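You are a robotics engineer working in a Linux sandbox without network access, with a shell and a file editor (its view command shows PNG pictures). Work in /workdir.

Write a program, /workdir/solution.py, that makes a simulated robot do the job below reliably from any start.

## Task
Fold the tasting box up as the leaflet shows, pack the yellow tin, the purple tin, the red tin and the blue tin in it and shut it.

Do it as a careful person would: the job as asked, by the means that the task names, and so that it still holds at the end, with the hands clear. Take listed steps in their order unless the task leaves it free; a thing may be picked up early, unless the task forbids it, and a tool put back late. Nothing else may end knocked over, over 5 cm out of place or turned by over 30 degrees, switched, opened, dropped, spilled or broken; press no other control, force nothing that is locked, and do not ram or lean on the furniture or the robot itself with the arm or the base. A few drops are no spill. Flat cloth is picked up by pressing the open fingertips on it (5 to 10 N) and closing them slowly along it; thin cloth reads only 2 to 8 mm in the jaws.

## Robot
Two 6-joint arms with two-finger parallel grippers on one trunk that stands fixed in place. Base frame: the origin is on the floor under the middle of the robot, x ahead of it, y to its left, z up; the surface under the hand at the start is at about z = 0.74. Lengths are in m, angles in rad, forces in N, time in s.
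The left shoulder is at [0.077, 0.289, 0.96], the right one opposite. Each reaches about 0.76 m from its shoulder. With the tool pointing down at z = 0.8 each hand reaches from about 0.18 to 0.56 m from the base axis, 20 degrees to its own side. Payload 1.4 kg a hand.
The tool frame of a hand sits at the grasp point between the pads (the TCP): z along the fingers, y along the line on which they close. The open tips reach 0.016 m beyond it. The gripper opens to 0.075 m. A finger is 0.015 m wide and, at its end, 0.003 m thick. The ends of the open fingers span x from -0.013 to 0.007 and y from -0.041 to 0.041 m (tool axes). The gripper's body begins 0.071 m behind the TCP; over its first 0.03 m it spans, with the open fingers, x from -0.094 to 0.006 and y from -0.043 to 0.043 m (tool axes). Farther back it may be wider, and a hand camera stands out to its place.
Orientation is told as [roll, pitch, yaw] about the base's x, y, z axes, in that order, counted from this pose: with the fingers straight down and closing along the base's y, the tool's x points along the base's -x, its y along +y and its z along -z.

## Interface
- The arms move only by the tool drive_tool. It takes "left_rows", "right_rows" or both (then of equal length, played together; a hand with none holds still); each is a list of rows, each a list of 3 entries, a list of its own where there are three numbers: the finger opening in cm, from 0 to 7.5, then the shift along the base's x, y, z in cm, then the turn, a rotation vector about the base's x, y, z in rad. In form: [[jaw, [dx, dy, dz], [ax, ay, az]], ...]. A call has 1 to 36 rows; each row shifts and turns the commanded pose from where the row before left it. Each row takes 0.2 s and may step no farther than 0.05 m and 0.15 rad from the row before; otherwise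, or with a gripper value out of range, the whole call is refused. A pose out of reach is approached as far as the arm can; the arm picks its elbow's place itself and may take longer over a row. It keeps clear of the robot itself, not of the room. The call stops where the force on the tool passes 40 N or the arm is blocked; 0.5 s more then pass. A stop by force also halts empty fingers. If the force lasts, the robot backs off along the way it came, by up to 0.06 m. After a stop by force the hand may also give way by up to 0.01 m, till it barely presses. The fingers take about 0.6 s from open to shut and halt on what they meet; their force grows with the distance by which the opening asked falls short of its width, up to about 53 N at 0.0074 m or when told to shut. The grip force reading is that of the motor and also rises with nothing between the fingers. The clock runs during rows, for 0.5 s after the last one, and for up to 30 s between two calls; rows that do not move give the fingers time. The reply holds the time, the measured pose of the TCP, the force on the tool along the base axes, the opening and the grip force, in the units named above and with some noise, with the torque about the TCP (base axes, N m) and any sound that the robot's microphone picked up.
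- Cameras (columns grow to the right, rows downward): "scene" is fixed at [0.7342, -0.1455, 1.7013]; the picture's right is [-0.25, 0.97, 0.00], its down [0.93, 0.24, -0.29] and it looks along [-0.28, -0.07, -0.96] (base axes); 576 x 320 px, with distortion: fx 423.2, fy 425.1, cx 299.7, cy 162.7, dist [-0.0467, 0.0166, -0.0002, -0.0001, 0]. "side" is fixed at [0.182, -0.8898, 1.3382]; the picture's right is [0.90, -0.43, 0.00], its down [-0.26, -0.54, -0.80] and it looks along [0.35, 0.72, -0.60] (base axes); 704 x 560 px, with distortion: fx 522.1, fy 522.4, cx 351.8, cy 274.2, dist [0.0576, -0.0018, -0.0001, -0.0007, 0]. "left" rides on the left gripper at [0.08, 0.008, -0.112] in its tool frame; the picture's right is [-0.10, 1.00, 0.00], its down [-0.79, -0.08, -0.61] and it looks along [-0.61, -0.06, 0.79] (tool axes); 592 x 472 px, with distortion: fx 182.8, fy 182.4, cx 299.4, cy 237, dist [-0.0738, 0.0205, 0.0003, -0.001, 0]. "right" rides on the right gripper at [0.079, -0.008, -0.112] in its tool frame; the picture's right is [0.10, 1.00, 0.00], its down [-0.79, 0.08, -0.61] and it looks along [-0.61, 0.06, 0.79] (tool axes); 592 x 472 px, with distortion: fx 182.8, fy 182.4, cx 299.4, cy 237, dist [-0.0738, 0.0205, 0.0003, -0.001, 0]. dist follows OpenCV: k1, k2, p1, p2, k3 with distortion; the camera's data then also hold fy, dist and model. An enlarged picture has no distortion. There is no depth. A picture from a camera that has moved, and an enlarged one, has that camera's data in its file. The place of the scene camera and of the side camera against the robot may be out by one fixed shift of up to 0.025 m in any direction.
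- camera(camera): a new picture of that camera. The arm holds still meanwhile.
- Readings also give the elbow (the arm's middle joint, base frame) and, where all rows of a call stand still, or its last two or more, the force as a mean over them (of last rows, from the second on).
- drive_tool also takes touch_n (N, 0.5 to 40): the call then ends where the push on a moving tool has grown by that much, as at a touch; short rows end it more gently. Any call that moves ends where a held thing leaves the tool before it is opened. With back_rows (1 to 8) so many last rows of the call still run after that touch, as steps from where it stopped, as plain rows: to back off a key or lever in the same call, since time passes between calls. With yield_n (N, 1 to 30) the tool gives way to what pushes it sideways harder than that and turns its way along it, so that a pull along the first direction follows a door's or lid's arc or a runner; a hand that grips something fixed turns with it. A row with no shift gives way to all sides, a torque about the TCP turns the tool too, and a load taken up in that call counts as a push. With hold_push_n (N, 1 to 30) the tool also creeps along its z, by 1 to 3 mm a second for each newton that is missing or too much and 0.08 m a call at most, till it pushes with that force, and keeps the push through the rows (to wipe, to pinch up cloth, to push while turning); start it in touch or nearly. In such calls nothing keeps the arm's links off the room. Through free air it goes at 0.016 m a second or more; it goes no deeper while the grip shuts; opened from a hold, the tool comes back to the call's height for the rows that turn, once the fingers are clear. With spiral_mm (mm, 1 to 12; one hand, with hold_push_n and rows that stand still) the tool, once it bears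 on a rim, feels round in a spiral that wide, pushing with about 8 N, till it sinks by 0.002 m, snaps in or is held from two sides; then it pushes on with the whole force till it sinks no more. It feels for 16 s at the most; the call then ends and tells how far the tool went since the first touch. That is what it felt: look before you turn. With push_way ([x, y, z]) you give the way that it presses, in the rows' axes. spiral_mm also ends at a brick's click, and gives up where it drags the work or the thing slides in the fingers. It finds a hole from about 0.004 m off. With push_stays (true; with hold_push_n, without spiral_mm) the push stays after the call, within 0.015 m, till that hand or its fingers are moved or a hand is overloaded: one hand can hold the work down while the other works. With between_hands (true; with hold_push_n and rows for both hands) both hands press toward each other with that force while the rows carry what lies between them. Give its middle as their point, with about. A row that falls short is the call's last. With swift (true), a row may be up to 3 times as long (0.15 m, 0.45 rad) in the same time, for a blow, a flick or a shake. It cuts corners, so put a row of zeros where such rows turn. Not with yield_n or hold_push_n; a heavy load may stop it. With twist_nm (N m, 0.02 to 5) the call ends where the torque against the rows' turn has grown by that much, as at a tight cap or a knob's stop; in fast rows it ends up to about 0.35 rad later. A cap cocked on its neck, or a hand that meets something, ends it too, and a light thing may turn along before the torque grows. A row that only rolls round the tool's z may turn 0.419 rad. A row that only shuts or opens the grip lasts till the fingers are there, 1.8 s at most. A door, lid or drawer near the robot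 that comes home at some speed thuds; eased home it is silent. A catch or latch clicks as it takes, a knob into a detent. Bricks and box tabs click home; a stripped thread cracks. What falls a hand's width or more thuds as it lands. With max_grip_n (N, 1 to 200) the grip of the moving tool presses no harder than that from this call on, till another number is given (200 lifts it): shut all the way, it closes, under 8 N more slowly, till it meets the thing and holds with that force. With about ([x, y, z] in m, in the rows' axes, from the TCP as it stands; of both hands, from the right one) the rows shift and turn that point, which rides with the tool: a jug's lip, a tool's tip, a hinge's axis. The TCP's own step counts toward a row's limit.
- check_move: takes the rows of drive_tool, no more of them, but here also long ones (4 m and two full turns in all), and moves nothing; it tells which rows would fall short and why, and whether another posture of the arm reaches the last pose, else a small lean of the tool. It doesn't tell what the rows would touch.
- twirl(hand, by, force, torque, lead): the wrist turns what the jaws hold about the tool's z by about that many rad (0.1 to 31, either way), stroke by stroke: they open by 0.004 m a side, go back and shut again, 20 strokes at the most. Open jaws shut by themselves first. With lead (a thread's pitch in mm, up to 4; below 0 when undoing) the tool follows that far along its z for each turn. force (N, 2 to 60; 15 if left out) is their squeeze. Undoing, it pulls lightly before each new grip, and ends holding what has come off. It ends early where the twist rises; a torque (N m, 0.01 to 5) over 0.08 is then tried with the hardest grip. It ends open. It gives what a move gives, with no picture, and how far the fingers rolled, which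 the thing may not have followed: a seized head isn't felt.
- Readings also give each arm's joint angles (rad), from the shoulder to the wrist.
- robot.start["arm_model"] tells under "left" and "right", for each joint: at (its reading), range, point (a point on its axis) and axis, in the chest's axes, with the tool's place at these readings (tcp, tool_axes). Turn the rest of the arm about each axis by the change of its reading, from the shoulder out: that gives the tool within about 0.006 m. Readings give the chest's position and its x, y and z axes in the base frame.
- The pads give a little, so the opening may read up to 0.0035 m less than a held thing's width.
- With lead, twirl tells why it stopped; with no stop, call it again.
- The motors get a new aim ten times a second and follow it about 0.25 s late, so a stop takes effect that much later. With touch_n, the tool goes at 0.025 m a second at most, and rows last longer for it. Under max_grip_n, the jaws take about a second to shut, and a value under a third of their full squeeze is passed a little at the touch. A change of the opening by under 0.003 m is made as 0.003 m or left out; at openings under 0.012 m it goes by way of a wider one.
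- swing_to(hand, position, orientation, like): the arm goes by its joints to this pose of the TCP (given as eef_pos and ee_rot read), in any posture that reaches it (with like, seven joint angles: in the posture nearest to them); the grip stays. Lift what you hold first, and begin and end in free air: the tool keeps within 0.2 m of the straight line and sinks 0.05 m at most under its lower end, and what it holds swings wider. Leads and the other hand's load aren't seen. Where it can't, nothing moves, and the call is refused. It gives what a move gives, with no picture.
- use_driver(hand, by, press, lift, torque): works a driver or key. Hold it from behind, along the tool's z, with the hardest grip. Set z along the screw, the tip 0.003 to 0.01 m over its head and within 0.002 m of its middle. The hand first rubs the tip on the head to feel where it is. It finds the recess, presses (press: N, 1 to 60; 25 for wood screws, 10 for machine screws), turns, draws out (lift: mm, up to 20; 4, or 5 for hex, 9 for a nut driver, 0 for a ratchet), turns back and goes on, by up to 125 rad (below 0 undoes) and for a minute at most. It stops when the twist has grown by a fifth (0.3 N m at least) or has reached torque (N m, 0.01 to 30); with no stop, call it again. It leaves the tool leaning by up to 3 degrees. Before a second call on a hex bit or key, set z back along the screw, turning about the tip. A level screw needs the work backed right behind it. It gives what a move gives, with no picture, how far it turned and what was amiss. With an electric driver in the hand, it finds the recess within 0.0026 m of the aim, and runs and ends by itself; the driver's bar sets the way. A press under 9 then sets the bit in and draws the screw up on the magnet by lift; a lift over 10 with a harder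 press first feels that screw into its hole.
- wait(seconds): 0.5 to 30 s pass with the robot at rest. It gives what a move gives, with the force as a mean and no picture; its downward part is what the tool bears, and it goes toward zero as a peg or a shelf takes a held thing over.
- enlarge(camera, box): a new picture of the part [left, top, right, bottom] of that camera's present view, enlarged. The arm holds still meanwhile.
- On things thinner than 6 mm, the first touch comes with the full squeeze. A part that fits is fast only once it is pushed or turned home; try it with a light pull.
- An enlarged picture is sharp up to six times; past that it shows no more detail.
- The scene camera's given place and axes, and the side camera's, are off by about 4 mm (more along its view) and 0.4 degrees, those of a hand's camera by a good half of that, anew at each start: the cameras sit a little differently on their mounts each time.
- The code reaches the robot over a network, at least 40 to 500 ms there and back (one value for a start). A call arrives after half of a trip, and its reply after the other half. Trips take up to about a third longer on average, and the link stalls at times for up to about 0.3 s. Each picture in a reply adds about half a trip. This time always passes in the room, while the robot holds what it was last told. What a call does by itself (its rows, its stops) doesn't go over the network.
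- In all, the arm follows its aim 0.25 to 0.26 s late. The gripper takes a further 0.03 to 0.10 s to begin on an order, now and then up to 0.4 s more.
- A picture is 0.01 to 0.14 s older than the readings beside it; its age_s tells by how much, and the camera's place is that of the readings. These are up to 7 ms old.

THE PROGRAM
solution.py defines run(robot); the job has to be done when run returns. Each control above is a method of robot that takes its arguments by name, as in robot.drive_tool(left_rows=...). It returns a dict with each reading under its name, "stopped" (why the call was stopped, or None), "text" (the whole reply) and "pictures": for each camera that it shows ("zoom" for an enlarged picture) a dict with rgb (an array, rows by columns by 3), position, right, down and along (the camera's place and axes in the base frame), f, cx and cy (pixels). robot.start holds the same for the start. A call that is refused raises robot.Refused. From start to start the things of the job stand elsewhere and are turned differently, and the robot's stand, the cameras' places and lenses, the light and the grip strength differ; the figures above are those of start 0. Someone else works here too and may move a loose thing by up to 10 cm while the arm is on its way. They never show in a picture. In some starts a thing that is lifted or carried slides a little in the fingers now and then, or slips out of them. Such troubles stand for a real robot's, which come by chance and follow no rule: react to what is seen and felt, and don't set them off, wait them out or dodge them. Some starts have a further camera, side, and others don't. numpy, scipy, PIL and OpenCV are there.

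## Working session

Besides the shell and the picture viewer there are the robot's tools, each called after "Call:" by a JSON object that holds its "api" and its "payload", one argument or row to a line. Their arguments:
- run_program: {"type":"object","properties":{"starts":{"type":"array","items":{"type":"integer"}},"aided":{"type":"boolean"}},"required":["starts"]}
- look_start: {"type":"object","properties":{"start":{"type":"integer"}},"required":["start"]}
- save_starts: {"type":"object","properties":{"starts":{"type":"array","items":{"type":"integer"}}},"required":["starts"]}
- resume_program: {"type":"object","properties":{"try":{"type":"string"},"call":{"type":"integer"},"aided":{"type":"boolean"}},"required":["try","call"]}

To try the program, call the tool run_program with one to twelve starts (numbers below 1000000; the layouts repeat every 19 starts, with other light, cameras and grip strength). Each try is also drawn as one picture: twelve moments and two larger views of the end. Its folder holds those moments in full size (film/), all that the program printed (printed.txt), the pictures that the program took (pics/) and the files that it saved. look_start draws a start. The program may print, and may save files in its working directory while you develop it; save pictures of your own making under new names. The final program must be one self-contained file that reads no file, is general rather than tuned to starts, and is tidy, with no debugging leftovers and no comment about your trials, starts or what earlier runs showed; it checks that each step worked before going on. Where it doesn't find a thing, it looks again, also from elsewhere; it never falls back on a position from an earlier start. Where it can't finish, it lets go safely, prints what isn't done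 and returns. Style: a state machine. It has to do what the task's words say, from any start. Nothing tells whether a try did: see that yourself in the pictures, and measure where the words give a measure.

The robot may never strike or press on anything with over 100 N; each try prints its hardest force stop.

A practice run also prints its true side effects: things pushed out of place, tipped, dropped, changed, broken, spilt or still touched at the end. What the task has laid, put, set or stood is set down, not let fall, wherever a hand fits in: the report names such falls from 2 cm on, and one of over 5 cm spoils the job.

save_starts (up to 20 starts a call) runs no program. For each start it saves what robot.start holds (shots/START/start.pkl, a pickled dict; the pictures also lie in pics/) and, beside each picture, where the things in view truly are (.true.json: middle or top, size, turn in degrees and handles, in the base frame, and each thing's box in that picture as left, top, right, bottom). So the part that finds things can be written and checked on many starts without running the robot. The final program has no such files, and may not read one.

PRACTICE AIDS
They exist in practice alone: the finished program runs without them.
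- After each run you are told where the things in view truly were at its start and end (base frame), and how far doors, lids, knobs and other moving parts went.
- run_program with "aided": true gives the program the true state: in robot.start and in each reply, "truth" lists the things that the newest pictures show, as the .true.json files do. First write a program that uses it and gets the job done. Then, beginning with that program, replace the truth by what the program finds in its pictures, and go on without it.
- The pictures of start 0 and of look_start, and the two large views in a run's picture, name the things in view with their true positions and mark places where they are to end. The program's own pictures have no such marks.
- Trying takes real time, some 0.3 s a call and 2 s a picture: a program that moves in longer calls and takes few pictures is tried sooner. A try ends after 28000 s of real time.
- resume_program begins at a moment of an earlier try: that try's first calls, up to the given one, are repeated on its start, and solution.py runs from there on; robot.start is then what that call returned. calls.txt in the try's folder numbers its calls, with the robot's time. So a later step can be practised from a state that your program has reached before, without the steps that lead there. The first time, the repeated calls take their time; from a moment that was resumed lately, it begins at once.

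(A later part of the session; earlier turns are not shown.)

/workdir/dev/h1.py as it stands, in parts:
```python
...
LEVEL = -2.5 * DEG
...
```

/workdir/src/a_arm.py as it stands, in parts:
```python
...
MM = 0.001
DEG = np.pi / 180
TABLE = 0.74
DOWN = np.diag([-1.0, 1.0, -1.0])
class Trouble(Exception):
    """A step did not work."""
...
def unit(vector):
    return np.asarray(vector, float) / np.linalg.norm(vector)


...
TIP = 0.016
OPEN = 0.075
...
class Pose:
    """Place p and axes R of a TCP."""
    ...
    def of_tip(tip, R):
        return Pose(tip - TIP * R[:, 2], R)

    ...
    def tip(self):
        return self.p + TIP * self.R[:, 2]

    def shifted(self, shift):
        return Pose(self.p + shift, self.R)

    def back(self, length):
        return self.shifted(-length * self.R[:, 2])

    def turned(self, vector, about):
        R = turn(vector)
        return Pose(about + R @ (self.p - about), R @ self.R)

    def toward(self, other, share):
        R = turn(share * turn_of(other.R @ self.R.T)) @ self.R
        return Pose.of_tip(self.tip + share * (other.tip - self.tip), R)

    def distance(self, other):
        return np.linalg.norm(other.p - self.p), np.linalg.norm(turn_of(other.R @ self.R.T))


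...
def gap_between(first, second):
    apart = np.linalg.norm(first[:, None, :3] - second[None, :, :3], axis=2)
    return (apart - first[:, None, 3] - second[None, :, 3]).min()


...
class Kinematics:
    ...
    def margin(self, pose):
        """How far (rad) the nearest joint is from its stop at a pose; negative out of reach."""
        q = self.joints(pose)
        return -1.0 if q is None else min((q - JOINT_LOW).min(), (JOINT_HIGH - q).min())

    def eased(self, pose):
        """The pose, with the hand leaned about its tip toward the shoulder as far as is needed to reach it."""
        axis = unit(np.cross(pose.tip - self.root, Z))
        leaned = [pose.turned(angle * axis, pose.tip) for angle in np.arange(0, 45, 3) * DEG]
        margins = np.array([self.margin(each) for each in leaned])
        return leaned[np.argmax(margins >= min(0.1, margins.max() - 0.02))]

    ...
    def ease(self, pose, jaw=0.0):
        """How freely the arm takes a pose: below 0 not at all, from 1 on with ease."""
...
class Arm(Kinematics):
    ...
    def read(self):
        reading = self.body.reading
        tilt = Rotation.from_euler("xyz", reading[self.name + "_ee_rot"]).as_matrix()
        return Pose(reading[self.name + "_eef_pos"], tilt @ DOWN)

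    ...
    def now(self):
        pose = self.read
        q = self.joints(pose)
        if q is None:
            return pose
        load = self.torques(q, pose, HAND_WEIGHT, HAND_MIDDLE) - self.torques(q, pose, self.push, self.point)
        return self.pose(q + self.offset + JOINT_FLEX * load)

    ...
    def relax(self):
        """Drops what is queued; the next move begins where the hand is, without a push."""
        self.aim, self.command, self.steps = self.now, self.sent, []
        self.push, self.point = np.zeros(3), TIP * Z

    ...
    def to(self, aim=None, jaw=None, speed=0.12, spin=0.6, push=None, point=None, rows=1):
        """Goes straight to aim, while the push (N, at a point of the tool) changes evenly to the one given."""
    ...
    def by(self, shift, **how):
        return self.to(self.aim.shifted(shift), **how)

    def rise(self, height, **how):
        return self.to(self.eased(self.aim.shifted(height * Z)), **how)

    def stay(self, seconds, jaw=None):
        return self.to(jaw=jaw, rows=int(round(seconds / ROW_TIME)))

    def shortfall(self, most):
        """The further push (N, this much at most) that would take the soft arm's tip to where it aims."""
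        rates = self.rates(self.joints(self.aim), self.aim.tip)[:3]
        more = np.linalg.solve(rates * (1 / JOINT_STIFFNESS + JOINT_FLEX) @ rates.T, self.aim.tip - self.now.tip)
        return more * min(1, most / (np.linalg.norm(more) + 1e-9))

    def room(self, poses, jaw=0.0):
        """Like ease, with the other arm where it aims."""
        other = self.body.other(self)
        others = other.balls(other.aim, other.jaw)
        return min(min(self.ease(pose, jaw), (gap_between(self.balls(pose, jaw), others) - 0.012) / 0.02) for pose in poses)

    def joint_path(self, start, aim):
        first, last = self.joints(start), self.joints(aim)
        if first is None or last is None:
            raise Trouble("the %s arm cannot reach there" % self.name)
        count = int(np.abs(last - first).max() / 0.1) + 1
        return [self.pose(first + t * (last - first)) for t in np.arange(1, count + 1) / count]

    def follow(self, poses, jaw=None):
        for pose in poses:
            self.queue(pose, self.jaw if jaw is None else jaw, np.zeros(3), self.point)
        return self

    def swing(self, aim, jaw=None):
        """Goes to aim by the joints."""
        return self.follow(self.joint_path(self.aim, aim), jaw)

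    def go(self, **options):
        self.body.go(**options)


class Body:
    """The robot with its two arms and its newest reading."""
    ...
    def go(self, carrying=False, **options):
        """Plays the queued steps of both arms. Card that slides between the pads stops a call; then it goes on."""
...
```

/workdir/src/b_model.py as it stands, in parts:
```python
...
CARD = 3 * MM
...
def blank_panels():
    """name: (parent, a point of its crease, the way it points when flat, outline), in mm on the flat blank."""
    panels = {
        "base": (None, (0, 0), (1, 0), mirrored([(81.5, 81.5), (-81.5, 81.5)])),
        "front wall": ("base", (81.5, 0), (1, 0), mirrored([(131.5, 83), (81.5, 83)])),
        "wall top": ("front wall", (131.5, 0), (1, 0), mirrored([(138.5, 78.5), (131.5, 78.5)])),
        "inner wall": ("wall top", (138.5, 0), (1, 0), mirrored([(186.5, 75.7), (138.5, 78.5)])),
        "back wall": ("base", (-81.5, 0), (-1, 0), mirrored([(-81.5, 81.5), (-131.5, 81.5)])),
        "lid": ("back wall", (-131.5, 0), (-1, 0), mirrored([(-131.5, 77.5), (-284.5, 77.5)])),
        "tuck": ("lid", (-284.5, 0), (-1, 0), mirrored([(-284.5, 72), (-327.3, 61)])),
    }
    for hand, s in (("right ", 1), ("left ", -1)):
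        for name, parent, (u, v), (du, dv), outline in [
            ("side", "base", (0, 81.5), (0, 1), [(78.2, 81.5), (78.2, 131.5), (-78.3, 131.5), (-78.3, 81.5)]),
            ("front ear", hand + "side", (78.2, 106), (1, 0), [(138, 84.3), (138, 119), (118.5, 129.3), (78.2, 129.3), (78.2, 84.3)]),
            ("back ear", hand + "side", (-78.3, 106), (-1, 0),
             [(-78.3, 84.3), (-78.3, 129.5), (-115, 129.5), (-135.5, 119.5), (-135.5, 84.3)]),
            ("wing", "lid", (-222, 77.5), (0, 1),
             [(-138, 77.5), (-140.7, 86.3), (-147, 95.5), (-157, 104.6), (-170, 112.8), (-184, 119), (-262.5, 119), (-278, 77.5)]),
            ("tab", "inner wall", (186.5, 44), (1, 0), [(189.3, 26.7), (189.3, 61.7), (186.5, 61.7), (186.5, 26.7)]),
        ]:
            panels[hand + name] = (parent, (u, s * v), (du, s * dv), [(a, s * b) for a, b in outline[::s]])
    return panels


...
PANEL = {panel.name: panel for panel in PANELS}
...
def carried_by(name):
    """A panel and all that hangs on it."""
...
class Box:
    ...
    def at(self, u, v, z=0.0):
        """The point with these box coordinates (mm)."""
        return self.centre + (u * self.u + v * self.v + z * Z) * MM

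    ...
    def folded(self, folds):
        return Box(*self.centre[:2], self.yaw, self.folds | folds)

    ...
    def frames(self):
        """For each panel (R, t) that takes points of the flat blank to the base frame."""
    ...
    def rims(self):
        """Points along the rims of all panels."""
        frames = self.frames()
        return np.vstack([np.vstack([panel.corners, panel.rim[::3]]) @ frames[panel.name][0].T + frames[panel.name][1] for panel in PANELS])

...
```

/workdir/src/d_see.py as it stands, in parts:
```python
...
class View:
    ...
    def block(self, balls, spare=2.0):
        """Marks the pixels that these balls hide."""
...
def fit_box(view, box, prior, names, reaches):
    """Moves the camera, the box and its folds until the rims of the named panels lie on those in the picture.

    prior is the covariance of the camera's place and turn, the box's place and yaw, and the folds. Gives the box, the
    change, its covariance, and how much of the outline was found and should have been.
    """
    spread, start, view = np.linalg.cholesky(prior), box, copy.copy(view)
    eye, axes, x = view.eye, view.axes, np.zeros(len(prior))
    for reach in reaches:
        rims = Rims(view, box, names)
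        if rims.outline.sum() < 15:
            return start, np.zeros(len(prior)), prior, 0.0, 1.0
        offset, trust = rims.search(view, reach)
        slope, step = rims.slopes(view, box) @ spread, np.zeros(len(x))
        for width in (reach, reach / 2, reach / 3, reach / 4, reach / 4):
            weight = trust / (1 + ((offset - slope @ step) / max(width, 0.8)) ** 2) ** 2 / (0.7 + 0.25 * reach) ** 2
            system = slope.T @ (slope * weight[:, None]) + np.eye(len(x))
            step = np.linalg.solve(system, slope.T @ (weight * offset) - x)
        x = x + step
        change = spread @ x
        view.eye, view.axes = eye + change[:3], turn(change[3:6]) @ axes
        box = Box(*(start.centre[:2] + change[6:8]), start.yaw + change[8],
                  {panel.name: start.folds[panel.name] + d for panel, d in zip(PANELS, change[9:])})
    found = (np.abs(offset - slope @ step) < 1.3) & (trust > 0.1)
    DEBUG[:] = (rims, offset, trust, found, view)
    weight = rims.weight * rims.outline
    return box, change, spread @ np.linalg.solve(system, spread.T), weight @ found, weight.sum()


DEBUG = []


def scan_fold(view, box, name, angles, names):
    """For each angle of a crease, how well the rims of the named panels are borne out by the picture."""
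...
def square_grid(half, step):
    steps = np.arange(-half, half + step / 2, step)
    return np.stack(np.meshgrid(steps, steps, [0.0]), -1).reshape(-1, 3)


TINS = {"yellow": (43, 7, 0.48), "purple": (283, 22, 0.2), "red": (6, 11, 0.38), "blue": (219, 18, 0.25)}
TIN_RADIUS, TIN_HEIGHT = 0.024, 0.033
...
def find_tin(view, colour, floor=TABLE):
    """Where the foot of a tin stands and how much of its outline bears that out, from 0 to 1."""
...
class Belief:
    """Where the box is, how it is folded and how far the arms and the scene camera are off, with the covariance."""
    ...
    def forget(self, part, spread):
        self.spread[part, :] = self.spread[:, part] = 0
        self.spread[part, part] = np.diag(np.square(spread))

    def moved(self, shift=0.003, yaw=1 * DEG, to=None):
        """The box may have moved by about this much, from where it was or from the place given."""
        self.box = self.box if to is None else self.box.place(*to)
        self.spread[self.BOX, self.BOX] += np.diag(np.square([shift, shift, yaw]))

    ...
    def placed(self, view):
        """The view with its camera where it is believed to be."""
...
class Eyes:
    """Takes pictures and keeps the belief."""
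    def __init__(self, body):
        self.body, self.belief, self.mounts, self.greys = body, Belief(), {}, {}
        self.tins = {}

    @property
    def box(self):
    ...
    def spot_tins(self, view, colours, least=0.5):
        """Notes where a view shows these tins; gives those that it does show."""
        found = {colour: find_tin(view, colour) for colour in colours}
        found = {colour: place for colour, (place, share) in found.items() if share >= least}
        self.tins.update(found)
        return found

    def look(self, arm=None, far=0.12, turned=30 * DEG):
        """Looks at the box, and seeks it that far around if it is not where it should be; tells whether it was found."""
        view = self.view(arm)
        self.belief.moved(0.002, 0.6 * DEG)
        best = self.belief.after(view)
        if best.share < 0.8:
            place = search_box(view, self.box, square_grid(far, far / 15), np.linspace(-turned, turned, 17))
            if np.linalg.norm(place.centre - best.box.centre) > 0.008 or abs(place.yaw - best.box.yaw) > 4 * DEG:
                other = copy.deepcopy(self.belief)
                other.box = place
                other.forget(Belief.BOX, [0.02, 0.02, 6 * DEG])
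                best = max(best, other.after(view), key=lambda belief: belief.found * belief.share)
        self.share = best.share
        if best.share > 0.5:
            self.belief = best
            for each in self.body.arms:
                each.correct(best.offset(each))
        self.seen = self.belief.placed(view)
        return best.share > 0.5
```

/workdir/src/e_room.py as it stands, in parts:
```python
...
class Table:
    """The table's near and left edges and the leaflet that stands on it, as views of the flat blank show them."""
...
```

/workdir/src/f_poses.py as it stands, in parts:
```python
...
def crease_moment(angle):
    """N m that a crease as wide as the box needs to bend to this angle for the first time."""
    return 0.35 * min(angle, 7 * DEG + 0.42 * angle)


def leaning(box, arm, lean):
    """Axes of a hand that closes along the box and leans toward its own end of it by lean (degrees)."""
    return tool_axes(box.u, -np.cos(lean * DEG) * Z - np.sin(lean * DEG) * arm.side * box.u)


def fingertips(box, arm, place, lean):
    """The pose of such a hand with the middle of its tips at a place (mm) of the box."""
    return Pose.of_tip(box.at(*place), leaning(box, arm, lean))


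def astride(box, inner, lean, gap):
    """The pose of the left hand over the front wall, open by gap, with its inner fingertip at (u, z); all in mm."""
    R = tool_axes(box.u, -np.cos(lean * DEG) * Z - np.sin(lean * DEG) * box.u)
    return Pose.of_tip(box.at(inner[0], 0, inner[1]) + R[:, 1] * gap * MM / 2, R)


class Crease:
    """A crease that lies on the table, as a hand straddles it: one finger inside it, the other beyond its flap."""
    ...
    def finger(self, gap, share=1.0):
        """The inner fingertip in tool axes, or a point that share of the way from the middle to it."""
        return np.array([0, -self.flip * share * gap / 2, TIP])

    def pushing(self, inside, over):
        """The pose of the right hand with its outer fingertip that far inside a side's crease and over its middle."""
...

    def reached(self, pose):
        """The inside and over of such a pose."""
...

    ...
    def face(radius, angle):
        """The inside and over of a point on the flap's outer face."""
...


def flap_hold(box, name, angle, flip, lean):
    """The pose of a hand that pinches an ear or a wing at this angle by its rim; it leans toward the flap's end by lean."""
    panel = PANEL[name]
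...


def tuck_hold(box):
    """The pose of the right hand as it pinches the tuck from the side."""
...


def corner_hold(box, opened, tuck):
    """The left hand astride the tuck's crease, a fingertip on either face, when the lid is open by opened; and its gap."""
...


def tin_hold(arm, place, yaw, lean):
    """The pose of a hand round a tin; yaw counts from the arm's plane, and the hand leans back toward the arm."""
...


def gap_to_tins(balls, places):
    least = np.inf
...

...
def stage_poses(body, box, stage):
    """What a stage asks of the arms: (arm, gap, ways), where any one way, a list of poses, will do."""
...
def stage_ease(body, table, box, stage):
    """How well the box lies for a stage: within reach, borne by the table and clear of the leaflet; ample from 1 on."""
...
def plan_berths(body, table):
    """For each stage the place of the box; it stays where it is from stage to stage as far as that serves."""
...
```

```bash
cd /workdir && cat > src/g_hands.py <<'EOF'


# ---------------------------------------------------------------- getting about, and moving things

RESTS = {"left": Pose([0.27, 0.3, 0.92], DOWN), "right": Pose([0.3, -0.44, 0.92], DOWN)}
TIN_GRIP, FULL_GRIP, NARROW = 31, 200, 0.058
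SLIDING = 0.35


class Hands:
    """Moves that all steps use."""

    def __init__(self, robot):
        self.body = Body(robot)
        self.left, self.right = self.body.arms
        self.eyes, self.table, self.berths, self.held = Eyes(self.body), None, {}, None
        self.tins = self.eyes.tins

    @property
    def box(self):
        return self.eyes.box

    def expect(self, doubt, angles):
        """These creases should now stand at about these angles (degrees; None for where they were)."""
        for name, angle in angles.items():
            self.eyes.belief.expect(name, self.box.folds[name] / DEG if angle is None else angle, doubt)

    def fold(self, name):
        return self.box.folds[name] / DEG

    def see(self, arm, leeway=0.025):
        """Looks at the box with a hand's camera, or else with the scene camera; it has to be where it was."""
        before = self.box
        if not (self.eyes.look(arm) or self.eyes.look()):
            raise Trouble("the box is not in sight")
        self.eyes.follow_tins()
        shift, yaw = before.distance(self.box)
        if shift > leeway or yaw > 8 * leeway:
            raise Trouble("the box has moved")

    def clearance(self, arm, pose, jaw, above=0.0):
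        """The least distance from an arm at a pose to all else, without its parts that are lower than above."""
        balls, other = arm.balls(pose, jaw), self.body.other(arm)
        balls = balls[balls[:, 2] - balls[:, 3] > TABLE + above] if above else balls
        least = min(gap_between(balls, other.balls(other.aim, other.jaw)), gap_to_tins(balls, self.tins.values()),
                    0.02 * arm.ease(pose, jaw) + 0.015, (balls[:, 2] - balls[:, 3]).min() - TABLE)
        return min(least, self.box.gap(balls), self.table.gap(balls).min()) if self.table else least

    def travel(self, arm, aim, jaw=None):
        """Queues the clearest of some ways to aim."""
        jaw = arm.jaw if jaw is None else jaw

        def way(lift):
            stops = [arm.aim] + [arm.eased(pose.shifted(lift * Z)) for pose in (arm.aim, aim) if lift] + [aim]
            return [pose for start, end in zip(stops, stops[1:]) for pose in arm.joint_path(start, end)]

        best = (np.inf, way(0))
        for lift in (0, 0.03, 0.06, 0.1, 0.15):
            if best[0] > lift / 10 and all(arm.margin(arm.eased(pose.shifted(lift * Z))) > 0 for pose in (arm.aim, aim)):
                poses = way(lift)
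                cost = lift / 10 + sum(max(0, 1 - self.clearance(arm, pose, jaw) / 0.02) ** 2 for pose in poses[:-1])
                best = min(best, (cost, poses), key=lambda pair: pair[0])
        return arm.follow(best[1], jaw)

    def hover(self, arm, jaw=None):
        """Takes a hand over its end of the box."""
        self.travel(arm, fingertips(self.box, arm, (130 * arm.side, 0, 118), 13), jaw).go(max_grip_n=FULL_GRIP)

    def rest(self, arm):
        self.travel(arm, RESTS[arm.name], OPEN).go(max_grip_n=FULL_GRIP)

    @staticmethod
    def land(arm, pose, press, point=TIP * Z):
        arm.to(pose, speed=0.016).to(push=-press * Z, point=point).go()

    @staticmethod
    def lift_off(arm):
        arm.to(push=0).to(arm.aim.back(0.02)).rise(0.06).go()

    def hold_down(self, arm, stage, press):
        pose = fingertips(self.box, arm, *HOLDS[stage])
        self.travel(arm, pose.shifted(0.09 * Z), 0).to(pose.shifted(0.009 * Z), speed=0.08).go(max_grip_n=10)
        self.land(arm, pose, press)
        miss = arm.now.tip - arm.aim.tip
        if miss[2] > 0.015:
            raise Trouble("the %s hand met something over the base" % arm.name)
        arm.by(miss * [0.5, 0.5, 0])

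    def let_go(self):
        """Sets down what is held, and takes both hands off the work."""
        for arm in self.body.arms:
            arm.relax()
        if self.held:
            self.set_down()
        for arm in (self.right, self.left):
            try:
                arm.to(jaw=min(OPEN, arm.gap + 0.012), rows=4)
                if self.clearance(arm, arm.aim, arm.jaw) < 0.02:
                    arm.to(arm.eased(arm.aim.back(0.06)), speed=0.06)
                arm.go(max_grip_n=FULL_GRIP)
                self.rest(arm)
            except Trouble:
                arm.relax()

    # ------------------------------------------------------------ tins

    def holds_tin(self):
        return 0.028 < self.left.gap < 0.054 and self.left.grip > 8

    def set_down(self):
        """Lowers the tin in the left hand onto what is under it."""
        left, self.held = self.left, None
        try:
            while self.holds_tin() and left.aim.tip[2] > TABLE + 0.008 and (left.now.tip - left.aim.tip)[2] < 0.005:
                left.by(-min(0.012, left.aim.tip[2] - TABLE - 0.007) * Z, speed=0.02).go()
        except Trouble:
            left.relax()

    def tin_yaw(self, colour, place, lean, jaw):
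        """The merit and the yaw of the best hold round a tin at a place."""
        others = [each for name, each in self.tins.items() if name != colour]
        best = (-np.inf, 0.0)
        for yaw in np.array(sorted(range(-110, 111, 10), key=abs)) * DEG:
            pose, cost = tin_hold(self.left, place, yaw, lean), 0.05 * abs(yaw)
            merit = min(1, self.left.ease(pose, jaw), self.left.ease(pose.shifted(0.072 * Z), jaw)) if 1 - cost > best[0] else -np.inf
            if merit - cost > max(best[0], -1):
                balls = self.left.balls(pose, jaw)
                merit = min(merit, (self.table.gap(balls).min() - 0.005) / 0.012, gap_to_tins(balls, others) / 0.012,
                            self.box.gap(balls) / 0.011, ((balls[:, 2] - balls[:, 3]).min() - TABLE) / 0.008)
            best = max(best, (merit - cost, yaw))
        return best

    def plan_carry(self, colour, goal):
        """The merit of the best way to take a tin to a goal, with the hand's lean and its first and last yaw."""
        best = (-np.inf, 0.0, 0.0, 0.0)
        for lean in np.array(sorted(range(-30, 51, 5), key=abs)) * DEG:
            cost = 0.3 * abs(lean)
            if 1 - cost > best[0]:
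                there, last = self.tin_yaw(colour, goal, lean, NARROW)
                if there - cost > best[0]:
                    here, first = self.tin_yaw(colour, self.tins[colour], lean, 0.07)
                    best = max(best, (min(here, there) - cost, lean, first, last))
        return best

    def seek_tins(self, colours):
        """Looks for tins, from one place after another."""
        missing = set(colours)
        for place in (None, (0.3, 0.25), (0.42, 0.16), (0.34, 0.02), (0.24, 0.36), (0.46, 0.3), (0.36, -0.1)):
            if place:
                self.travel(self.left, self.left.eased(Pose([*place, 0.92], DOWN)), OPEN).go(max_grip_n=FULL_GRIP)
            for camera in (None, self.left) if place else (None,):
                missing -= set(self.eyes.spot_tins(self.eyes.view(camera), missing))
                if not missing:
                    return
        raise Trouble("the %s tin is not in sight" % min(missing))

    def pick(self, colour, goal):
        """Takes a tin up; gives the hand's lean, its yaw at the goal, and how much higher it holds the tin than meant."""
        left = self.left
        for _ in range(4):
            if colour not in self.tins:
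                self.seek_tins([colour])
            planned = self.tins[colour]
            merit, lean, first, last = self.plan_carry(colour, goal)
            if merit < -0.6:
                raise Trouble("the %s tin is out of reach" % colour)
            grasp = tin_hold(left, planned, first, lean)
            self.travel(left, grasp.shifted(0.072 * Z), OPEN).to(grasp.shifted(0.04 * Z)).stay(0.4).go(max_grip_n=FULL_GRIP)
            if not self.eyes.spot_tins(self.eyes.view(left), [colour], 0.4):
                del self.tins[colour]
            elif np.linalg.norm(self.tins[colour] - planned) < 0.022:
                grasp = tin_hold(left, self.tins[colour], first, lean)
                left.to(grasp.shifted(0.035 * Z), rows=2).to(grasp, jaw=0.07, speed=0.05).go()
                if (left.now.tip - grasp.tip)[2] < 0.009:
                    left.stay(1.2, jaw=0).go(max_grip_n=TIN_GRIP)
                    if self.holds_tin():
                        self.held = self.tins.pop(colour)
                        return lean, last, (left.now.tip - grasp.tip)[2]
                left.stay(0.6, jaw=OPEN).by(0.04 * Z)
            left.rise(0.03).go(max_grip_n=FULL_GRIP)
        raise Trouble("the %s tin could not be gripped" % colour)

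    def carry(self, colour, goal, height):
        """Takes a tin to the place that goal gives, this high over the table."""
        left = self.left
        lean, yaw, higher = self.pick(colour, goal())

        def over(rise):
            return tin_hold(left, goal(), yaw, lean).shifted((higher + rise) * Z)

        left.by(height * Z, speed=0.08).swing(over(height - 0.003)).stay(0.4).go(carrying=True)
        if height > 0.06 and self.holds_tin():
            self.see(left, 0.03)
        left.to(over(height - 0.008), rows=2).to(over(0.009), speed=0.05).to(over(0), speed=0.016).to(push=-3 * Z)
        left.go(carrying=True)
        if not self.holds_tin():
            raise Trouble("the %s tin slipped" % colour)
        if (left.now.tip - left.aim.tip)[2] > 0.016:
            self.eyes.belief.moved(0.005)
            left.to(push=0).to(over(height - 0.003), speed=0.06).stay(0.4).go(carrying=True)
            self.see(left, 0.03)
            left.to(over(0.009), speed=0.05).to(over(0), speed=0.016).to(push=-3 * Z).go(carrying=True)
        self.held, self.tins[colour] = None, goal()
        left.to(push=0, jaw=NARROW, rows=3).by(0.072 * Z, speed=0.07).go(max_grip_n=FULL_GRIP)
        self.eyes.spot_tins(self.eyes.view(left), [colour], 0.4)

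    def needed_room(self, stage):
        """Balls over all that the box and the left hand will sweep from a stage on."""
        stages = STAGES[STAGES.index(stage):]
        stops = [self.box] + [self.box.place(*self.berths[each]) for each in stages]
        balls = [self.left.balls(pose, gap) for each, box in zip(stages, stops[1:])
                 for arm, gap, ways in stage_poses(self.body, box, each) if arm is self.left for way in ways for pose in way]
        for start, end in zip(stops, stops[1:]):
            for box in (start.toward(end, share) for share in np.linspace(0, 1, 2 + int(start.distance(end)[0] / 0.02))[1:]):
                outline = box.rims()
                balls += [np.pad(np.vstack([outline, (outline + box.centre) / 2]) * [1, 1, 0] + TABLE * Z, ((0, 0), (0, 1))),
                          self.left.balls(fingertips(box, self.left, (130, 0, 3), 25), 0)]
        return np.vstack(balls)

    def park(self, colour, needed):
        """Sets a tin down on the table where it is not in the way and can be taken again."""
        places = square_grid(0.2, 0.0125) + [0.41, 0.25, TABLE]
        reach = np.linalg.norm((places - self.left.root)[:, :2], axis=1)
        spare = [self.table.margin(places) - 0.045, self.table.gap(np.pad(places, ((0, 0), (0, 1)))) - 0.065, 0.58 - reach, reach - 0.19,
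                 [gap_to_tins(needed, [place]) - 0.024 for place in places],
                 [self.box.gap(np.array([[*place, TIN_RADIUS]])) - 0.02 for place in places]]
        spare += [np.linalg.norm(places - each, axis=1) - 0.075 for name, each in self.tins.items() if name != colour]
        costs = 0.15 * np.linalg.norm(places - self.tins[colour], axis=1) - np.minimum(np.min(spare, axis=0), 0.012) * 4
        best = (-np.inf, None)
        for _ in range(8):
            index = costs.argmin()
            if costs[index] < 0.12 and best[0] < 0.4:
                best = max(best, (self.plan_carry(colour, places[index])[0], index))
                costs[np.linalg.norm(places - places[index], axis=1) < 0.03] = np.inf
        if best[0] < -0.6:
            return False
        self.carry(colour, lambda: places[best[1]], 0.048)
        return True

    def clear_tins(self, stage):
        """Parks the tins that are in the way of a stage or the later ones."""
        for _ in range(8):
            if len(self.tins) < len(TINS):
                self.seek_tins(set(TINS) - set(self.tins))
            needed = self.needed_room(stage)
            gaps = sorted((gap_to_tins(needed, [place]), colour) for colour, place in self.tins.items())
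            if gaps[0][0] > 0.008:
                return
            if gap_between(self.right.balls(self.right.aim, OPEN), RESTS["right"].p[None] @ np.eye(3, 4)) > 0.03:
                self.rest(self.right)
            if not any(self.park(colour, needed) for gap, colour in gaps if gap <= 0.008):
                break
        raise Trouble("there is no room for the tins")

    # ------------------------------------------------------------ the box as a whole

    def drag_track(self, arm, goal, spots):
        """The merit and the poses of the best fingertip track along which a hand can draw the box to a goal."""
        boxes, best = [self.box.toward(goal, share) for share in np.linspace(0, 1, 9)], (-np.inf, None)
        for rank, (u, lean) in enumerate((u, lean) for lean in (10, 25, 40) for u in spots):
            track = [Pose.of_tip(box.at(u, 0, 3), leaning(boxes[4], arm, lean)) for box in boxes]
            merit = min(1, arm.room([track[0].shifted(0.05 * Z)] + track[::4]), self.clearance(arm, track[0], 0, 0.015) / 0.01,
                        self.table.margin(np.array([track[0].tip, track[-1].tip])).min() / 0.02) - 0.02 * rank
            best = max(best, (merit, track), key=lambda pair: pair[0])
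        return best

    def drag(self, goal):
        """Draws the box over the table under the fingertips of both hands, or of the right one where the left falls short."""
        left, right, press = self.left, self.right, 8
        self.travel(left, RESTS["left"].shifted(-0.08 * Y), 0).go(max_grip_n=10)
        tracks = {right: self.drag_track(right, goal, (-170, -115, -230, -45))[1]}
        self.travel(right, tracks[right][0].shifted(0.07 * Z), 0).go(max_grip_n=10)
        merit, track = self.drag_track(left, goal, (115, 150, 50) if self.fold("inner wall") < 5 else (115, 50))
        if merit > 0.1:
            tracks[left] = track
            self.travel(left, track[0].shifted(0.07 * Z)).go(max_grip_n=10)
        else:
            goal = goal.place(*goal.centre[:2], self.box.yaw)
            tracks[right] = self.drag_track(right, goal, (-45, -115, 0))[1]
        for arm, track in tracks.items():
            arm.to(track[0].shifted(0.07 * Z)).to(track[0].shifted(0.01 * Z), speed=0.08)
        self.body.go()
        for arm, track in tracks.items():
            arm.to(track[0], speed=0.016).to(push=-press * Z)
        self.body.go()
        rows = int(max(track[0].distance(track[1])[0] for track in tracks.values()) / 0.012) + 1
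        for arm, track in tracks.items():
            miss, way = (arm.now.tip - track[0].tip) * [1, 1, 0], track[-1].tip - track[-2].tip
            pull = SLIDING * press * way / (np.linalg.norm(way) + 0.5 * MM)
            for pose in track[1:]:
                arm.to(pose.shifted(miss), push=pull - press * Z, rows=rows, speed=np.inf)
        self.eyes.belief.moved(0.008, 3 * DEG, (*goal.centre[:2], goal.yaw))
        self.body.go()
        for arm in tracks:
            arm.to(push=arm.push + arm.shortfall(3) * [1, 1, 0], rows=3)
        self.body.go()
        for arm in tracks:
            arm.to(arm.now, push=-2 * Z, rows=3).to(push=0).rise(0.1)
        self.body.go()
        self.see(left if left in tracks else right, np.inf)

    def make_room(self, stage):
        """Brings the box to its berth for a stage, with the tins out of the way."""
        for attempt in range(5):
            self.clear_tins(stage)
            goal = self.box.place(*self.berths[stage])
            (shift, yaw), ease = self.box.distance(goal), stage_ease(self.body, self.table, self.box, stage)
            enough = min(0.6, stage_ease(self.body, self.table, goal, stage) - 0.2) - 0.15 * attempt
            if shift < 0.005 and yaw < 1.5 * DEG or ease > enough and shift < 0.016 + 0.003 * attempt and yaw < (4 + attempt) * DEG:
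                return
            self.drag(goal)
        raise Trouble("the box could not be brought within reach")
EOF
cat > src/h_folds.py <<'EOF'


# ---------------------------------------------------------------- folding

FRONT = ("front wall", "wall top", "inner wall")
LID = ("back wall", "lid", "tuck")


class Folder(Hands):
    """The strokes that fold the box. A crease keeps about two thirds of its bend, so each is bent far past its place."""

    def meet_edge(self, crease, inside, gap):
        """Sets the right hand down astride a flat flap and closes it till the outer pad is on the flap's edge."""
        arm, level = self.right, -np.arcsin(CARD / gap) - 1 * DEG
        arm.to(crease.pose(inside, 0.011, level, gap), jaw=gap, speed=0.07).go(max_grip_n=FULL_GRIP)
        miss = inside - crease.read(arm.now, gap)[0]
        self.land(arm, crease.pose(inside + miss / 2, CARD - MM, level, gap), 24, crease.finger(gap, 0.55))
        inside, height, _ = crease.read(arm.now, gap)
        crease.place = crease.place + (height - CARD) * Z
        for gap in np.arange(min(gap - 4 * MM, crease.length + inside + MM), crease.length - 12 * MM, -3.5 * MM):
            arm.to(crease.pose(inside, CARD - MM / 2, level, gap), jaw=gap, point=crease.finger(gap, 0.6), rows=2).go()
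            if arm.grip > 3:
                return True
        return False

    def lift_flap(self, name, roll):
        """Lifts a flap off the table: one fingertip pins the card inside the crease while the hand rolls the edge up."""
        arm = self.right
        for attempt in range(5):
            self.travel(arm, arm.eased(Crease(self.box, name).pose(0.02, 0.07, LEVEL, OPEN)), OPEN).go(max_grip_n=FULL_GRIP)
            self.see(arm)
            if self.fold(name) > 7:
                return
            crease = Crease(self.box, name)
            start = min(19 * MM, OPEN - crease.length - 6 * MM)
            if attempt < 4 and self.meet_edge(crease, start, min(OPEN, crease.length + start + 9 * MM)):
                gap, count = arm.gap, int(0.9 * roll)
                inside = crease.read(arm.now, gap)[0]
                for t in np.arange(1, count + 1) / count:
                    pose = crease.pose(inside - 2 * MM * t, CARD, LEVEL + t * (roll * DEG - LEVEL), gap - 4 * MM * t * (roll / 20) ** 2)
                    arm.to(pose, jaw=crease.length - 10 * MM, push=-24 * Z, point=crease.finger(gap, min(1, 0.7 + 3 * t)))
                arm.stay(1.2).go(max_grip_n=15)
            if attempt < 4:
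                inside, _, rolled = crease.read(arm.now, arm.gap)
                arm.to(crease.pose(inside + 4 * MM, CARD + 2 * MM, rolled, OPEN), jaw=OPEN, push=0, rows=3)
                arm.to(arm.eased(crease.pose(start, 0.06, LEVEL, OPEN))).go(max_grip_n=FULL_GRIP)
                self.expect(7, {name: 0.5 * roll})
                self.eyes.belief.moved()
        raise Trouble("the %s stays flat" % name)

    def push_over(self, name, top):
        """A fingertip of the right hand gets under a side and pushes it up and over, while the left holds the base."""
        arm, holder, crease, rest = self.right, self.left, Crease(self.box, name), self.box.folds[name]
        point, hold, radius = crease.finger(PUSHING_GAP, -1), holder.push, crease.length - 16 * MM

        def step(place, inward, downward, rows=1):
            arm.to(crease.pushing(*place), push=-inward * crease.out - downward * Z, point=point, rows=rows, speed=np.inf)
            holder.to(push=hold + 0.5 * inward * crease.out, rows=rows)

        edge = crease.face(crease.length, rest)[0]
        if rest < 40 * DEG:
            arm.to(crease.pushing(edge - 9 * MM, 0.05)).to(crease.pushing(edge - 9 * MM, 0.01), speed=0.08).go(max_grip_n=FULL_GRIP)
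            self.land(arm, crease.pushing(edge - 9 * MM, -2 * MM), 3, point)
            if crease.reached(arm.now)[1] > 0.012:
                raise Trouble("the finger landed on the %s" % name)
            if self.table.margin(arm.aim.p + arm.aim.R @ point) > 0.005:
                crease.place = crease.place + (crease.reached(arm.now)[1] - MM) * Z
            step((edge, 2 * MM), 2, 0, 3)
            depth = crease.face(crease.length, rest)[1] - 2 * MM
            for angle in np.linspace(rest, np.arcsin(min(1, (radius + depth) / crease.length)), 9)[1:]:
                step(crease.face(crease.length, angle) - [0, depth], 4.5, 0)
        else:
            outside = min(edge, 0) - 12 * MM
            arm.to(crease.pushing(outside, radius + 0.04)).to(crease.pushing(outside, radius), speed=0.08).go(max_grip_n=FULL_GRIP)
        inward = 0.65 * crease_moment(90 * DEG) / radius
        step((-2 * MM, radius), inward, 4, 6)
        arm.go()
        inward -= 0.13 / MM * max(0, crease.reached(arm.now)[0] + 2 * MM)
        for _ in range(6):
            step((12 * MM, radius - MM), inward, 2, 4)
            arm.go()
            got = crease.reached(arm.now)
            if got[0] > 7 * MM:
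                break
            inward += 1.2
        inward += 0.13 / MM * (12 * MM - got[0])
        radius = np.hypot(*got)
        first = np.arctan2(got[1], -got[0]) + CARD / 2 / radius
        for angle in np.linspace(first, top, 10)[1:]:
            place, across = crease.face(radius, angle), np.interp(angle, [first, top], [inward, 4])
            downward = np.clip((crease_moment(angle) - across * place[1]) / max(place[0], MM), 2, 18)
            step(place, across, downward)
        arm.go()
        for _ in range(2):
            got = crease.reached(arm.now)
            place = (got[0], got[0] * np.tan(np.pi - top) - CARD / 2 / np.cos(top))
            downward = np.clip(downward + 0.6 / MM * (got[1] - place[1]), 4, 24)
            step(place, across, downward, 2)
            step(place, across, downward, 7)
            arm.go()
        for share in np.linspace(1, 0, 9)[1:]:
            step(crease.face(radius, 90 * DEG + share * (top - 90 * DEG)), share * across, share * downward)
        arm.by(0.008 * crease.out).by(0.05 * Z).go()

    def raise_side(self, name, top):
        self.travel(self.right, Crease(self.box, name).pushing(-0.037, 0.075), PUSHING_GAP).go(max_grip_n=FULL_GRIP)
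        self.hold_down(self.left, name, 28)
        self.see(self.right)
        self.push_over(name, top * DEG)
        self.eyes.belief.moved()
        self.expect(10, {name: 91})
        self.expect(12, {name.replace("side", end): -30 for end in ("front ear", "back ear")})
        self.right.swing(Pose.of_tip(self.box.at(-60, 0, 105), self.right.aim.R))
        self.lift_off(self.left)
        self.see(self.right)

    def swing_flap(self, arm, holds, top, rest, grip):
        """Pinches a flap, bends it to top, holds it there and lets it go at rest; holds gives the pose for an angle."""
        first, hold = holds
        arm.to(hold(first), jaw=0, rows=6).go(max_grip_n=grip)
        if not 0.0012 < arm.gap < 0.012:
            raise Trouble("the %s hand missed the flap" % arm.name)
        for angle in np.linspace(first, top, int((top - first) / (7 * DEG)) + 2)[1:]:
            arm.to(hold(angle), spin=np.inf)
        arm.stay(4).go()
        for angle in np.linspace(top, rest, 7)[1:]:
            arm.to(hold(angle), spin=0.7)
        arm.stay(0.4, jaw=0.03)

    def fold_ear(self, arm, name, top):
        side, rest = PANEL[name].parent, self.box.folds[name]

        def hold(angle, flip, lean):
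            return flap_hold(self.box.folded({side: min(86 * DEG, self.box.folds[side] + 3 * DEG)}), name, angle, flip, lean)

        def merit(way):
            poses = [hold(angle, *way[1:]) for angle in np.linspace(way[0], top, 6)]
            gap = self.box.folded({side: 86 * DEG}).gap(arm.balls(poses[-1], CARD), [side])
            return min(1, arm.room([poses[0].back(0.025)] + poses, 0.02), 1 + gap / 0.004) - (way[0] - rest) / 2

        first, flip, lean = max(((rest + ahead * DEG, flip, lean * DEG) for ahead in (0, 15, 30, 40, 50, 58) for lean in (0, 12, -12, 24)
                                 for flip in (1, -1)), key=merit)

        def start():
            return Pose.of_tip(flap_hold(self.box, name, self.box.folds[name], flip, lean).tip, hold(first, flip, lean).R)

        self.travel(arm, arm.eased(start().back(0.045)), 0.04 + 0.03 * np.sin(first - rest)).go(max_grip_n=FULL_GRIP)
        self.see(arm)
        arm.to(arm.eased(start().back(0.04))).to(start(), speed=0.06).go()
        self.swing_flap(arm, (first, lambda angle: hold(angle, flip, lean)), top, 88 * DEG, 25)
        arm.to(arm.eased(arm.aim.back(0.025))).rise(0.03).go(max_grip_n=FULL_GRIP)
        self.expect(10, {name: 86})
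        self.expect(4, {side: None})
        self.see(self.body.other(arm))

    def roll_front(self):
        """The left hand gets under the inner wall, rolls the front wall up and over, and draws the inner wall in."""
        left = self.left
        self.travel(left, astride(self.box, (190, 60), 38, 0), 0).go(max_grip_n=FULL_GRIP)
        self.see(left)
        box = self.box
        left.to(astride(box, (200, 12), 36, 0), speed=0.08).go()
        self.land(left, astride(box, (198, 1), 36, 0), 2)
        left.to(astride(box, (180, 2), 36, 0), push=-Z - 2 * box.u, speed=0.04)
        for inner, lean, gap, inward, upward in [
                ((166, 14), 40, 0, 3.5, 0.5), ((150, 36), 48, 0, 3.5, 0.6), ((128, 62), 55, 25, 3.3, 0.5), ((101, 80), 55, 50, 2.8, -0.8),
                ((66, 87), 55, 50, 2, -0.5), ((43, 68), 42, 56, 3, -3), ((39, 53), 24, 52, 3, -5), ((42, 38), 8, 47, 2, -6),
                ((52, 23), 0, 36, 0, -6)]:
            left.to(astride(box, inner, lean, gap), jaw=gap * MM, push=upward * Z - inward * box.u, speed=0.04, spin=0.35)
        left.stay(0.6).go()
        for inner, lean, gap, upward in [((59, 19), 0, 26, -3), ((62, 18), 0, 21, 0), ((66, 18), -1, 17, 2)]:
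            left.to(astride(box, inner, lean, gap), jaw=gap * MM, push=upward * Z, rows=5).go()
        for grip in (7, 12, 20):
            left.to(astride(box, (72, 18), 0, 10), jaw=0, push=0, rows=8).go(max_grip_n=grip)
        thickness = left.gap
        left.to(jaw=0.03, rows=4).to(left.aim.back(0.052)).go(max_grip_n=FULL_GRIP)
        return 0.0065 < thickness < 0.013

    def press_wall_top(self, along):
        """Presses the inner wall down with the shut fingertips, so far (mm) along the wall from its middle."""
        left, shift = self.left, along * MM * self.box.v
        left.to(astride(self.box, (75, 70), 0, 0).shifted(shift), jaw=0, rows=5)
        left.to(astride(self.box, (75, 60), 0, 0).shifted(shift), speed=0.05).go(max_grip_n=10)
        self.land(left, astride(self.box, (75, 54), 0, 0).shifted(shift), 4)
        left.to(push=-12 * Z, rows=4).to(push=-23 * Z, rows=6).stay(0.6).go()
        left.to(push=0).to(left.aim.back(0.02)).go()

    def hold_front(self):
        """The left hand pinches the front wall and holds the box down by it."""
        left = self.left
        if left.grip > 15 and 0.005 < left.gap < 0.014:
            return
        self.travel(left, astride(self.box, (63, 78), 0, 30), 0.03).go(max_grip_n=FULL_GRIP)
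        self.see(left)
        left.to(astride(self.box, (63, 70), 0, 30)).to(astride(self.box, (63, 39), 0, 30), speed=0.05).stay(1.2, jaw=0).go(max_grip_n=40)
        if not 0.005 < left.gap < 0.014:
            raise Trouble("the left hand missed the front wall")
        left.by((left.now.tip - left.aim.tip) * [1, 1, 0], push=-10 * Z).go()

    def watch_lid(self):
        self.travel(self.right, self.right.eased(fingertips(self.box, self.right, (-280, 0, 230), 25)), OPEN).go(max_grip_n=FULL_GRIP)
        self.see(self.right)

    def slide(self, berth):
        """Moves the box by its front wall."""
        left = self.left
        for attempt in range(4):
            shift, yaw = self.box.distance(self.box.place(*berth))
            if shift < 0.012 + 0.003 * attempt and yaw < (4 + attempt) * DEG:
                return
            self.rest(self.right)
            self.hold_front()
            box, goal, grip = self.box, self.box.place(*berth), left.aim
            left.to(push=-Z)
            for each in (box.toward(goal, share) for share in np.arange(1, 7) / 6):
                pose = grip.turned((each.yaw - box.yaw) * Z, box.centre).shifted(each.centre - box.centre)
                left.to(pose, push=1.2 * unit(goal.centre - box.centre) - Z, speed=0.05)
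            self.eyes.belief.moved(0.008, 3 * DEG, berth)
            left.to(push=-Z, rows=3).go()
            left.by((left.now.tip - left.aim.tip) * [1, 1, 0], push=-10 * Z).go()
            self.watch_lid()
        raise Trouble("the box could not be brought within reach")

    def raise_lid(self):
        """The right hand gets under the tuck, lifts the lid and bends it and the back wall up."""
        right, box = self.right, self.box

        def under(angle, radius, lean):
            return fingertips(box, right, (-81.5 - radius * np.cos(angle * DEG), 0, 1.5 + radius * np.sin(angle * DEG)), lean)

        def on_lid(wall, lid, along, off=0):
            point = box.folded({"back wall": wall * DEG, "lid": lid * DEG}).point("lid", -131.5 - along, 0, -2 - off)
            return Pose.of_tip(point, leaning(box, right, 52))

        def push(wall, lid, along, rub=0.0):
            slope, force = (wall + lid) * DEG, crease_moment(wall * DEG) / (along * MM + 0.05 * np.cos(lid * DEG))
            return force * ((np.sin(slope) + rub * np.cos(slope)) * box.u + (np.cos(slope) - rub * np.sin(slope)) * Z)

        self.travel(right, under(14, 270, 40), 0).to(under(2.5, 261, 42), speed=0.08).go(max_grip_n=10)
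        self.land(right, under(0, 260, 42), 2)
        right.to(under(0.2, 228, 45), push=box.u - Z, speed=0.04)
        for step in [(5, 4, 172), (12, 10, 172), (21, 17, 172), (30, 25, 172), (38, 32, 170), (35, 35, 110, 0.8), (33, 37, 55, 0.8)]:
            right.to(on_lid(*step[:3]), push=push(*step), speed=0.07)
        for step in [(50, 36, 55), (66, 37, 55), (81, 38, 55)]:
            right.to(on_lid(*step), push=push(*step), speed=0.05)
        right.stay(3).go()
        right.to(on_lid(62, 27, 55), push=push(25, 27, 55), speed=0.05).to(on_lid(44, 17, 55, 8), push=0, speed=0.05)
        right.to(right.aim.back(0.11)).to(right.eased(fingertips(box, right, (-300, 0, 150), 45))).go()
        self.expect(5, {"back wall": 20, "lid": 41, "tuck": None})
        self.watch_lid()

    def fold_wing(self, name):
        right, box, rest = self.right, self.box, self.box.folds[name]

        def reach(way):
            """How good a way is, and how far it bends the wing."""
            first, flip, lean = way
            last, least = rest, 1
            for angle in np.linspace(first, 157 * DEG, 16):
                pose = flap_hold(box, name, angle, flip, lean)
                merit = min(right.room([pose, right.eased(pose.back(0.07))] if angle == first else [pose], 0.02),
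                            1 + box.gap(right.balls(pose, CARD), ["lid"]) / 0.004)
                if merit < 0.1:
                    break
                last, least = angle, min(least, merit)
            return last + 0.2 * least - 0.5 * (first - rest) - 0.2 * abs(lean - 24 * DEG), last

        first, flip, lean = way = max(((rest + ahead * DEG, flip, lean * DEG) for ahead in (0, 15, 30) for lean in (0, 12, 24)
                                       for flip in (1, -1)), key=reach)
        top = reach(way)[1]
        if top < first + 20 * DEG:
            raise Trouble("the %s is out of reach" % name)

        def hold(angle):
            return flap_hold(self.box, name, angle, flip, lean)

        def start():
            return Pose.of_tip(hold(self.box.folds[name]).tip, hold(first).R)

        self.travel(right, right.eased(start().back(0.085)), 0.06).to(right.eased(start().back(0.045))).go(max_grip_n=FULL_GRIP)
        self.see(right)
        right.to(right.eased(start().back(0.04))).to(start(), speed=0.06).go()
        rest = max(rest, 0.63 * (top - 12 * DEG))
        self.swing_flap(right, (first, hold), top, rest, FULL_GRIP)
        right.to(right.eased(right.aim.back(0.04))).to(right.eased(right.aim.back(0.05))).go()
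        self.expect(5, {name: rest / DEG})
        self.expect(3, {"back wall": None, "lid": None})
        self.expect(12, {"tuck": 5})
        self.see(right)

    def press_front(self):
        """The left hand holds the box down by the top of the front wall, leaning out of the lid's way."""
        left = self.left
        if left.push[2] < -20:
            return
        if left.grip > 15 and left.gap > 0.005:
            left.to(push=0).stay(0.4, jaw=0.03).by(0.03 * Z)
        else:
            self.travel(left, astride(self.box, (85, 85), 40, 30), 0.03).go(max_grip_n=FULL_GRIP)
            self.see(left)
        left.to(astride(self.box, (74, 62), 50, 0), jaw=0).go(max_grip_n=10)
        self.land(left, astride(self.box, (74, 47), 50, 0), 25)

    def fold_tuck(self):
        right = self.right
        self.travel(right, right.eased(tuck_hold(self.box).back(0.06)), 0.06).go(max_grip_n=FULL_GRIP)
        self.see(right)
        box = self.box
        first = np.array([box.folds[name] for name in LID])
        top, rest = np.array([*(first[:2] - 11 * DEG), 104 * DEG]), np.array([*first[:2], 55 * DEG])
        right.to(right.eased(tuck_hold(box).back(0.04))).to(tuck_hold(box), speed=0.06).stay(1.2, jaw=0).go(max_grip_n=40)
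        if not 0.0012 < right.gap < 0.012:
            raise Trouble("the right hand missed the tuck")
        for angles in np.linspace(first, top, 13)[1:]:
            right.to(tuck_hold(box.folded(dict(zip(LID, angles)))), spin=0.5)
        right.stay(1).go()
        for angles in np.linspace(top, rest, 7)[1:]:
            right.to(tuck_hold(box.folded(dict(zip(LID, angles)))), spin=0.5)
        right.stay(0.4, jaw=0.04).to(right.eased(right.aim.back(0.045))).rise(0.03).go(max_grip_n=FULL_GRIP)
        self.expect(6, {"tuck": 55})
        self.expect(4, {"back wall": None, "lid": None})
        self.watch_lid()

    def raise_back(self):
        """The shut right hand gets under the back wall and stands it up."""
        right, box = self.right, self.box

        def under(u, z):
            return fingertips(box, right, (u, 0, z), 58)

        self.travel(right, right.eased(under(-290, 120)), 0).to(under(-200, 38)).to(under(-155, 10), speed=0.06).go(max_grip_n=10)
        self.land(right, under(-148, 0), 2)
        right.to(under(-122, 1), push=1.5 * box.u - Z, speed=0.04)
        for u, z, forward, upward in [(-116, 13, 2.5, 1.2), (-108, 28, 3.8, 1.5), (-96, 38, 5, 1), (-85, 40, 6.5, 0)]:
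            right.to(under(u, z), push=forward * box.u + upward * Z, rows=5)
        right.stay(3).to(under(-100, 38), push=2 * box.u, rows=4).to(under(-120, 30), push=0, rows=3).to(under(-160, 45)).go()
        self.expect(4, {"back wall": 48, "lid": None})

    def bring_lid_over(self):
        """The lower finger of the right hand holds the back wall up while the upper one tips the lid over the box."""
        right, box, gap = self.right, self.box, 0.07

        def behind(wall, lean):
            R = leaning(box, right, lean)
            return Pose.of_tip(box.folded({"back wall": wall * DEG}).point("back wall", -121.5, 0, 0) + R[:, 1] * gap / 2, R)

        right.to(behind(51, 77).back(0.05), jaw=gap).go(max_grip_n=FULL_GRIP)
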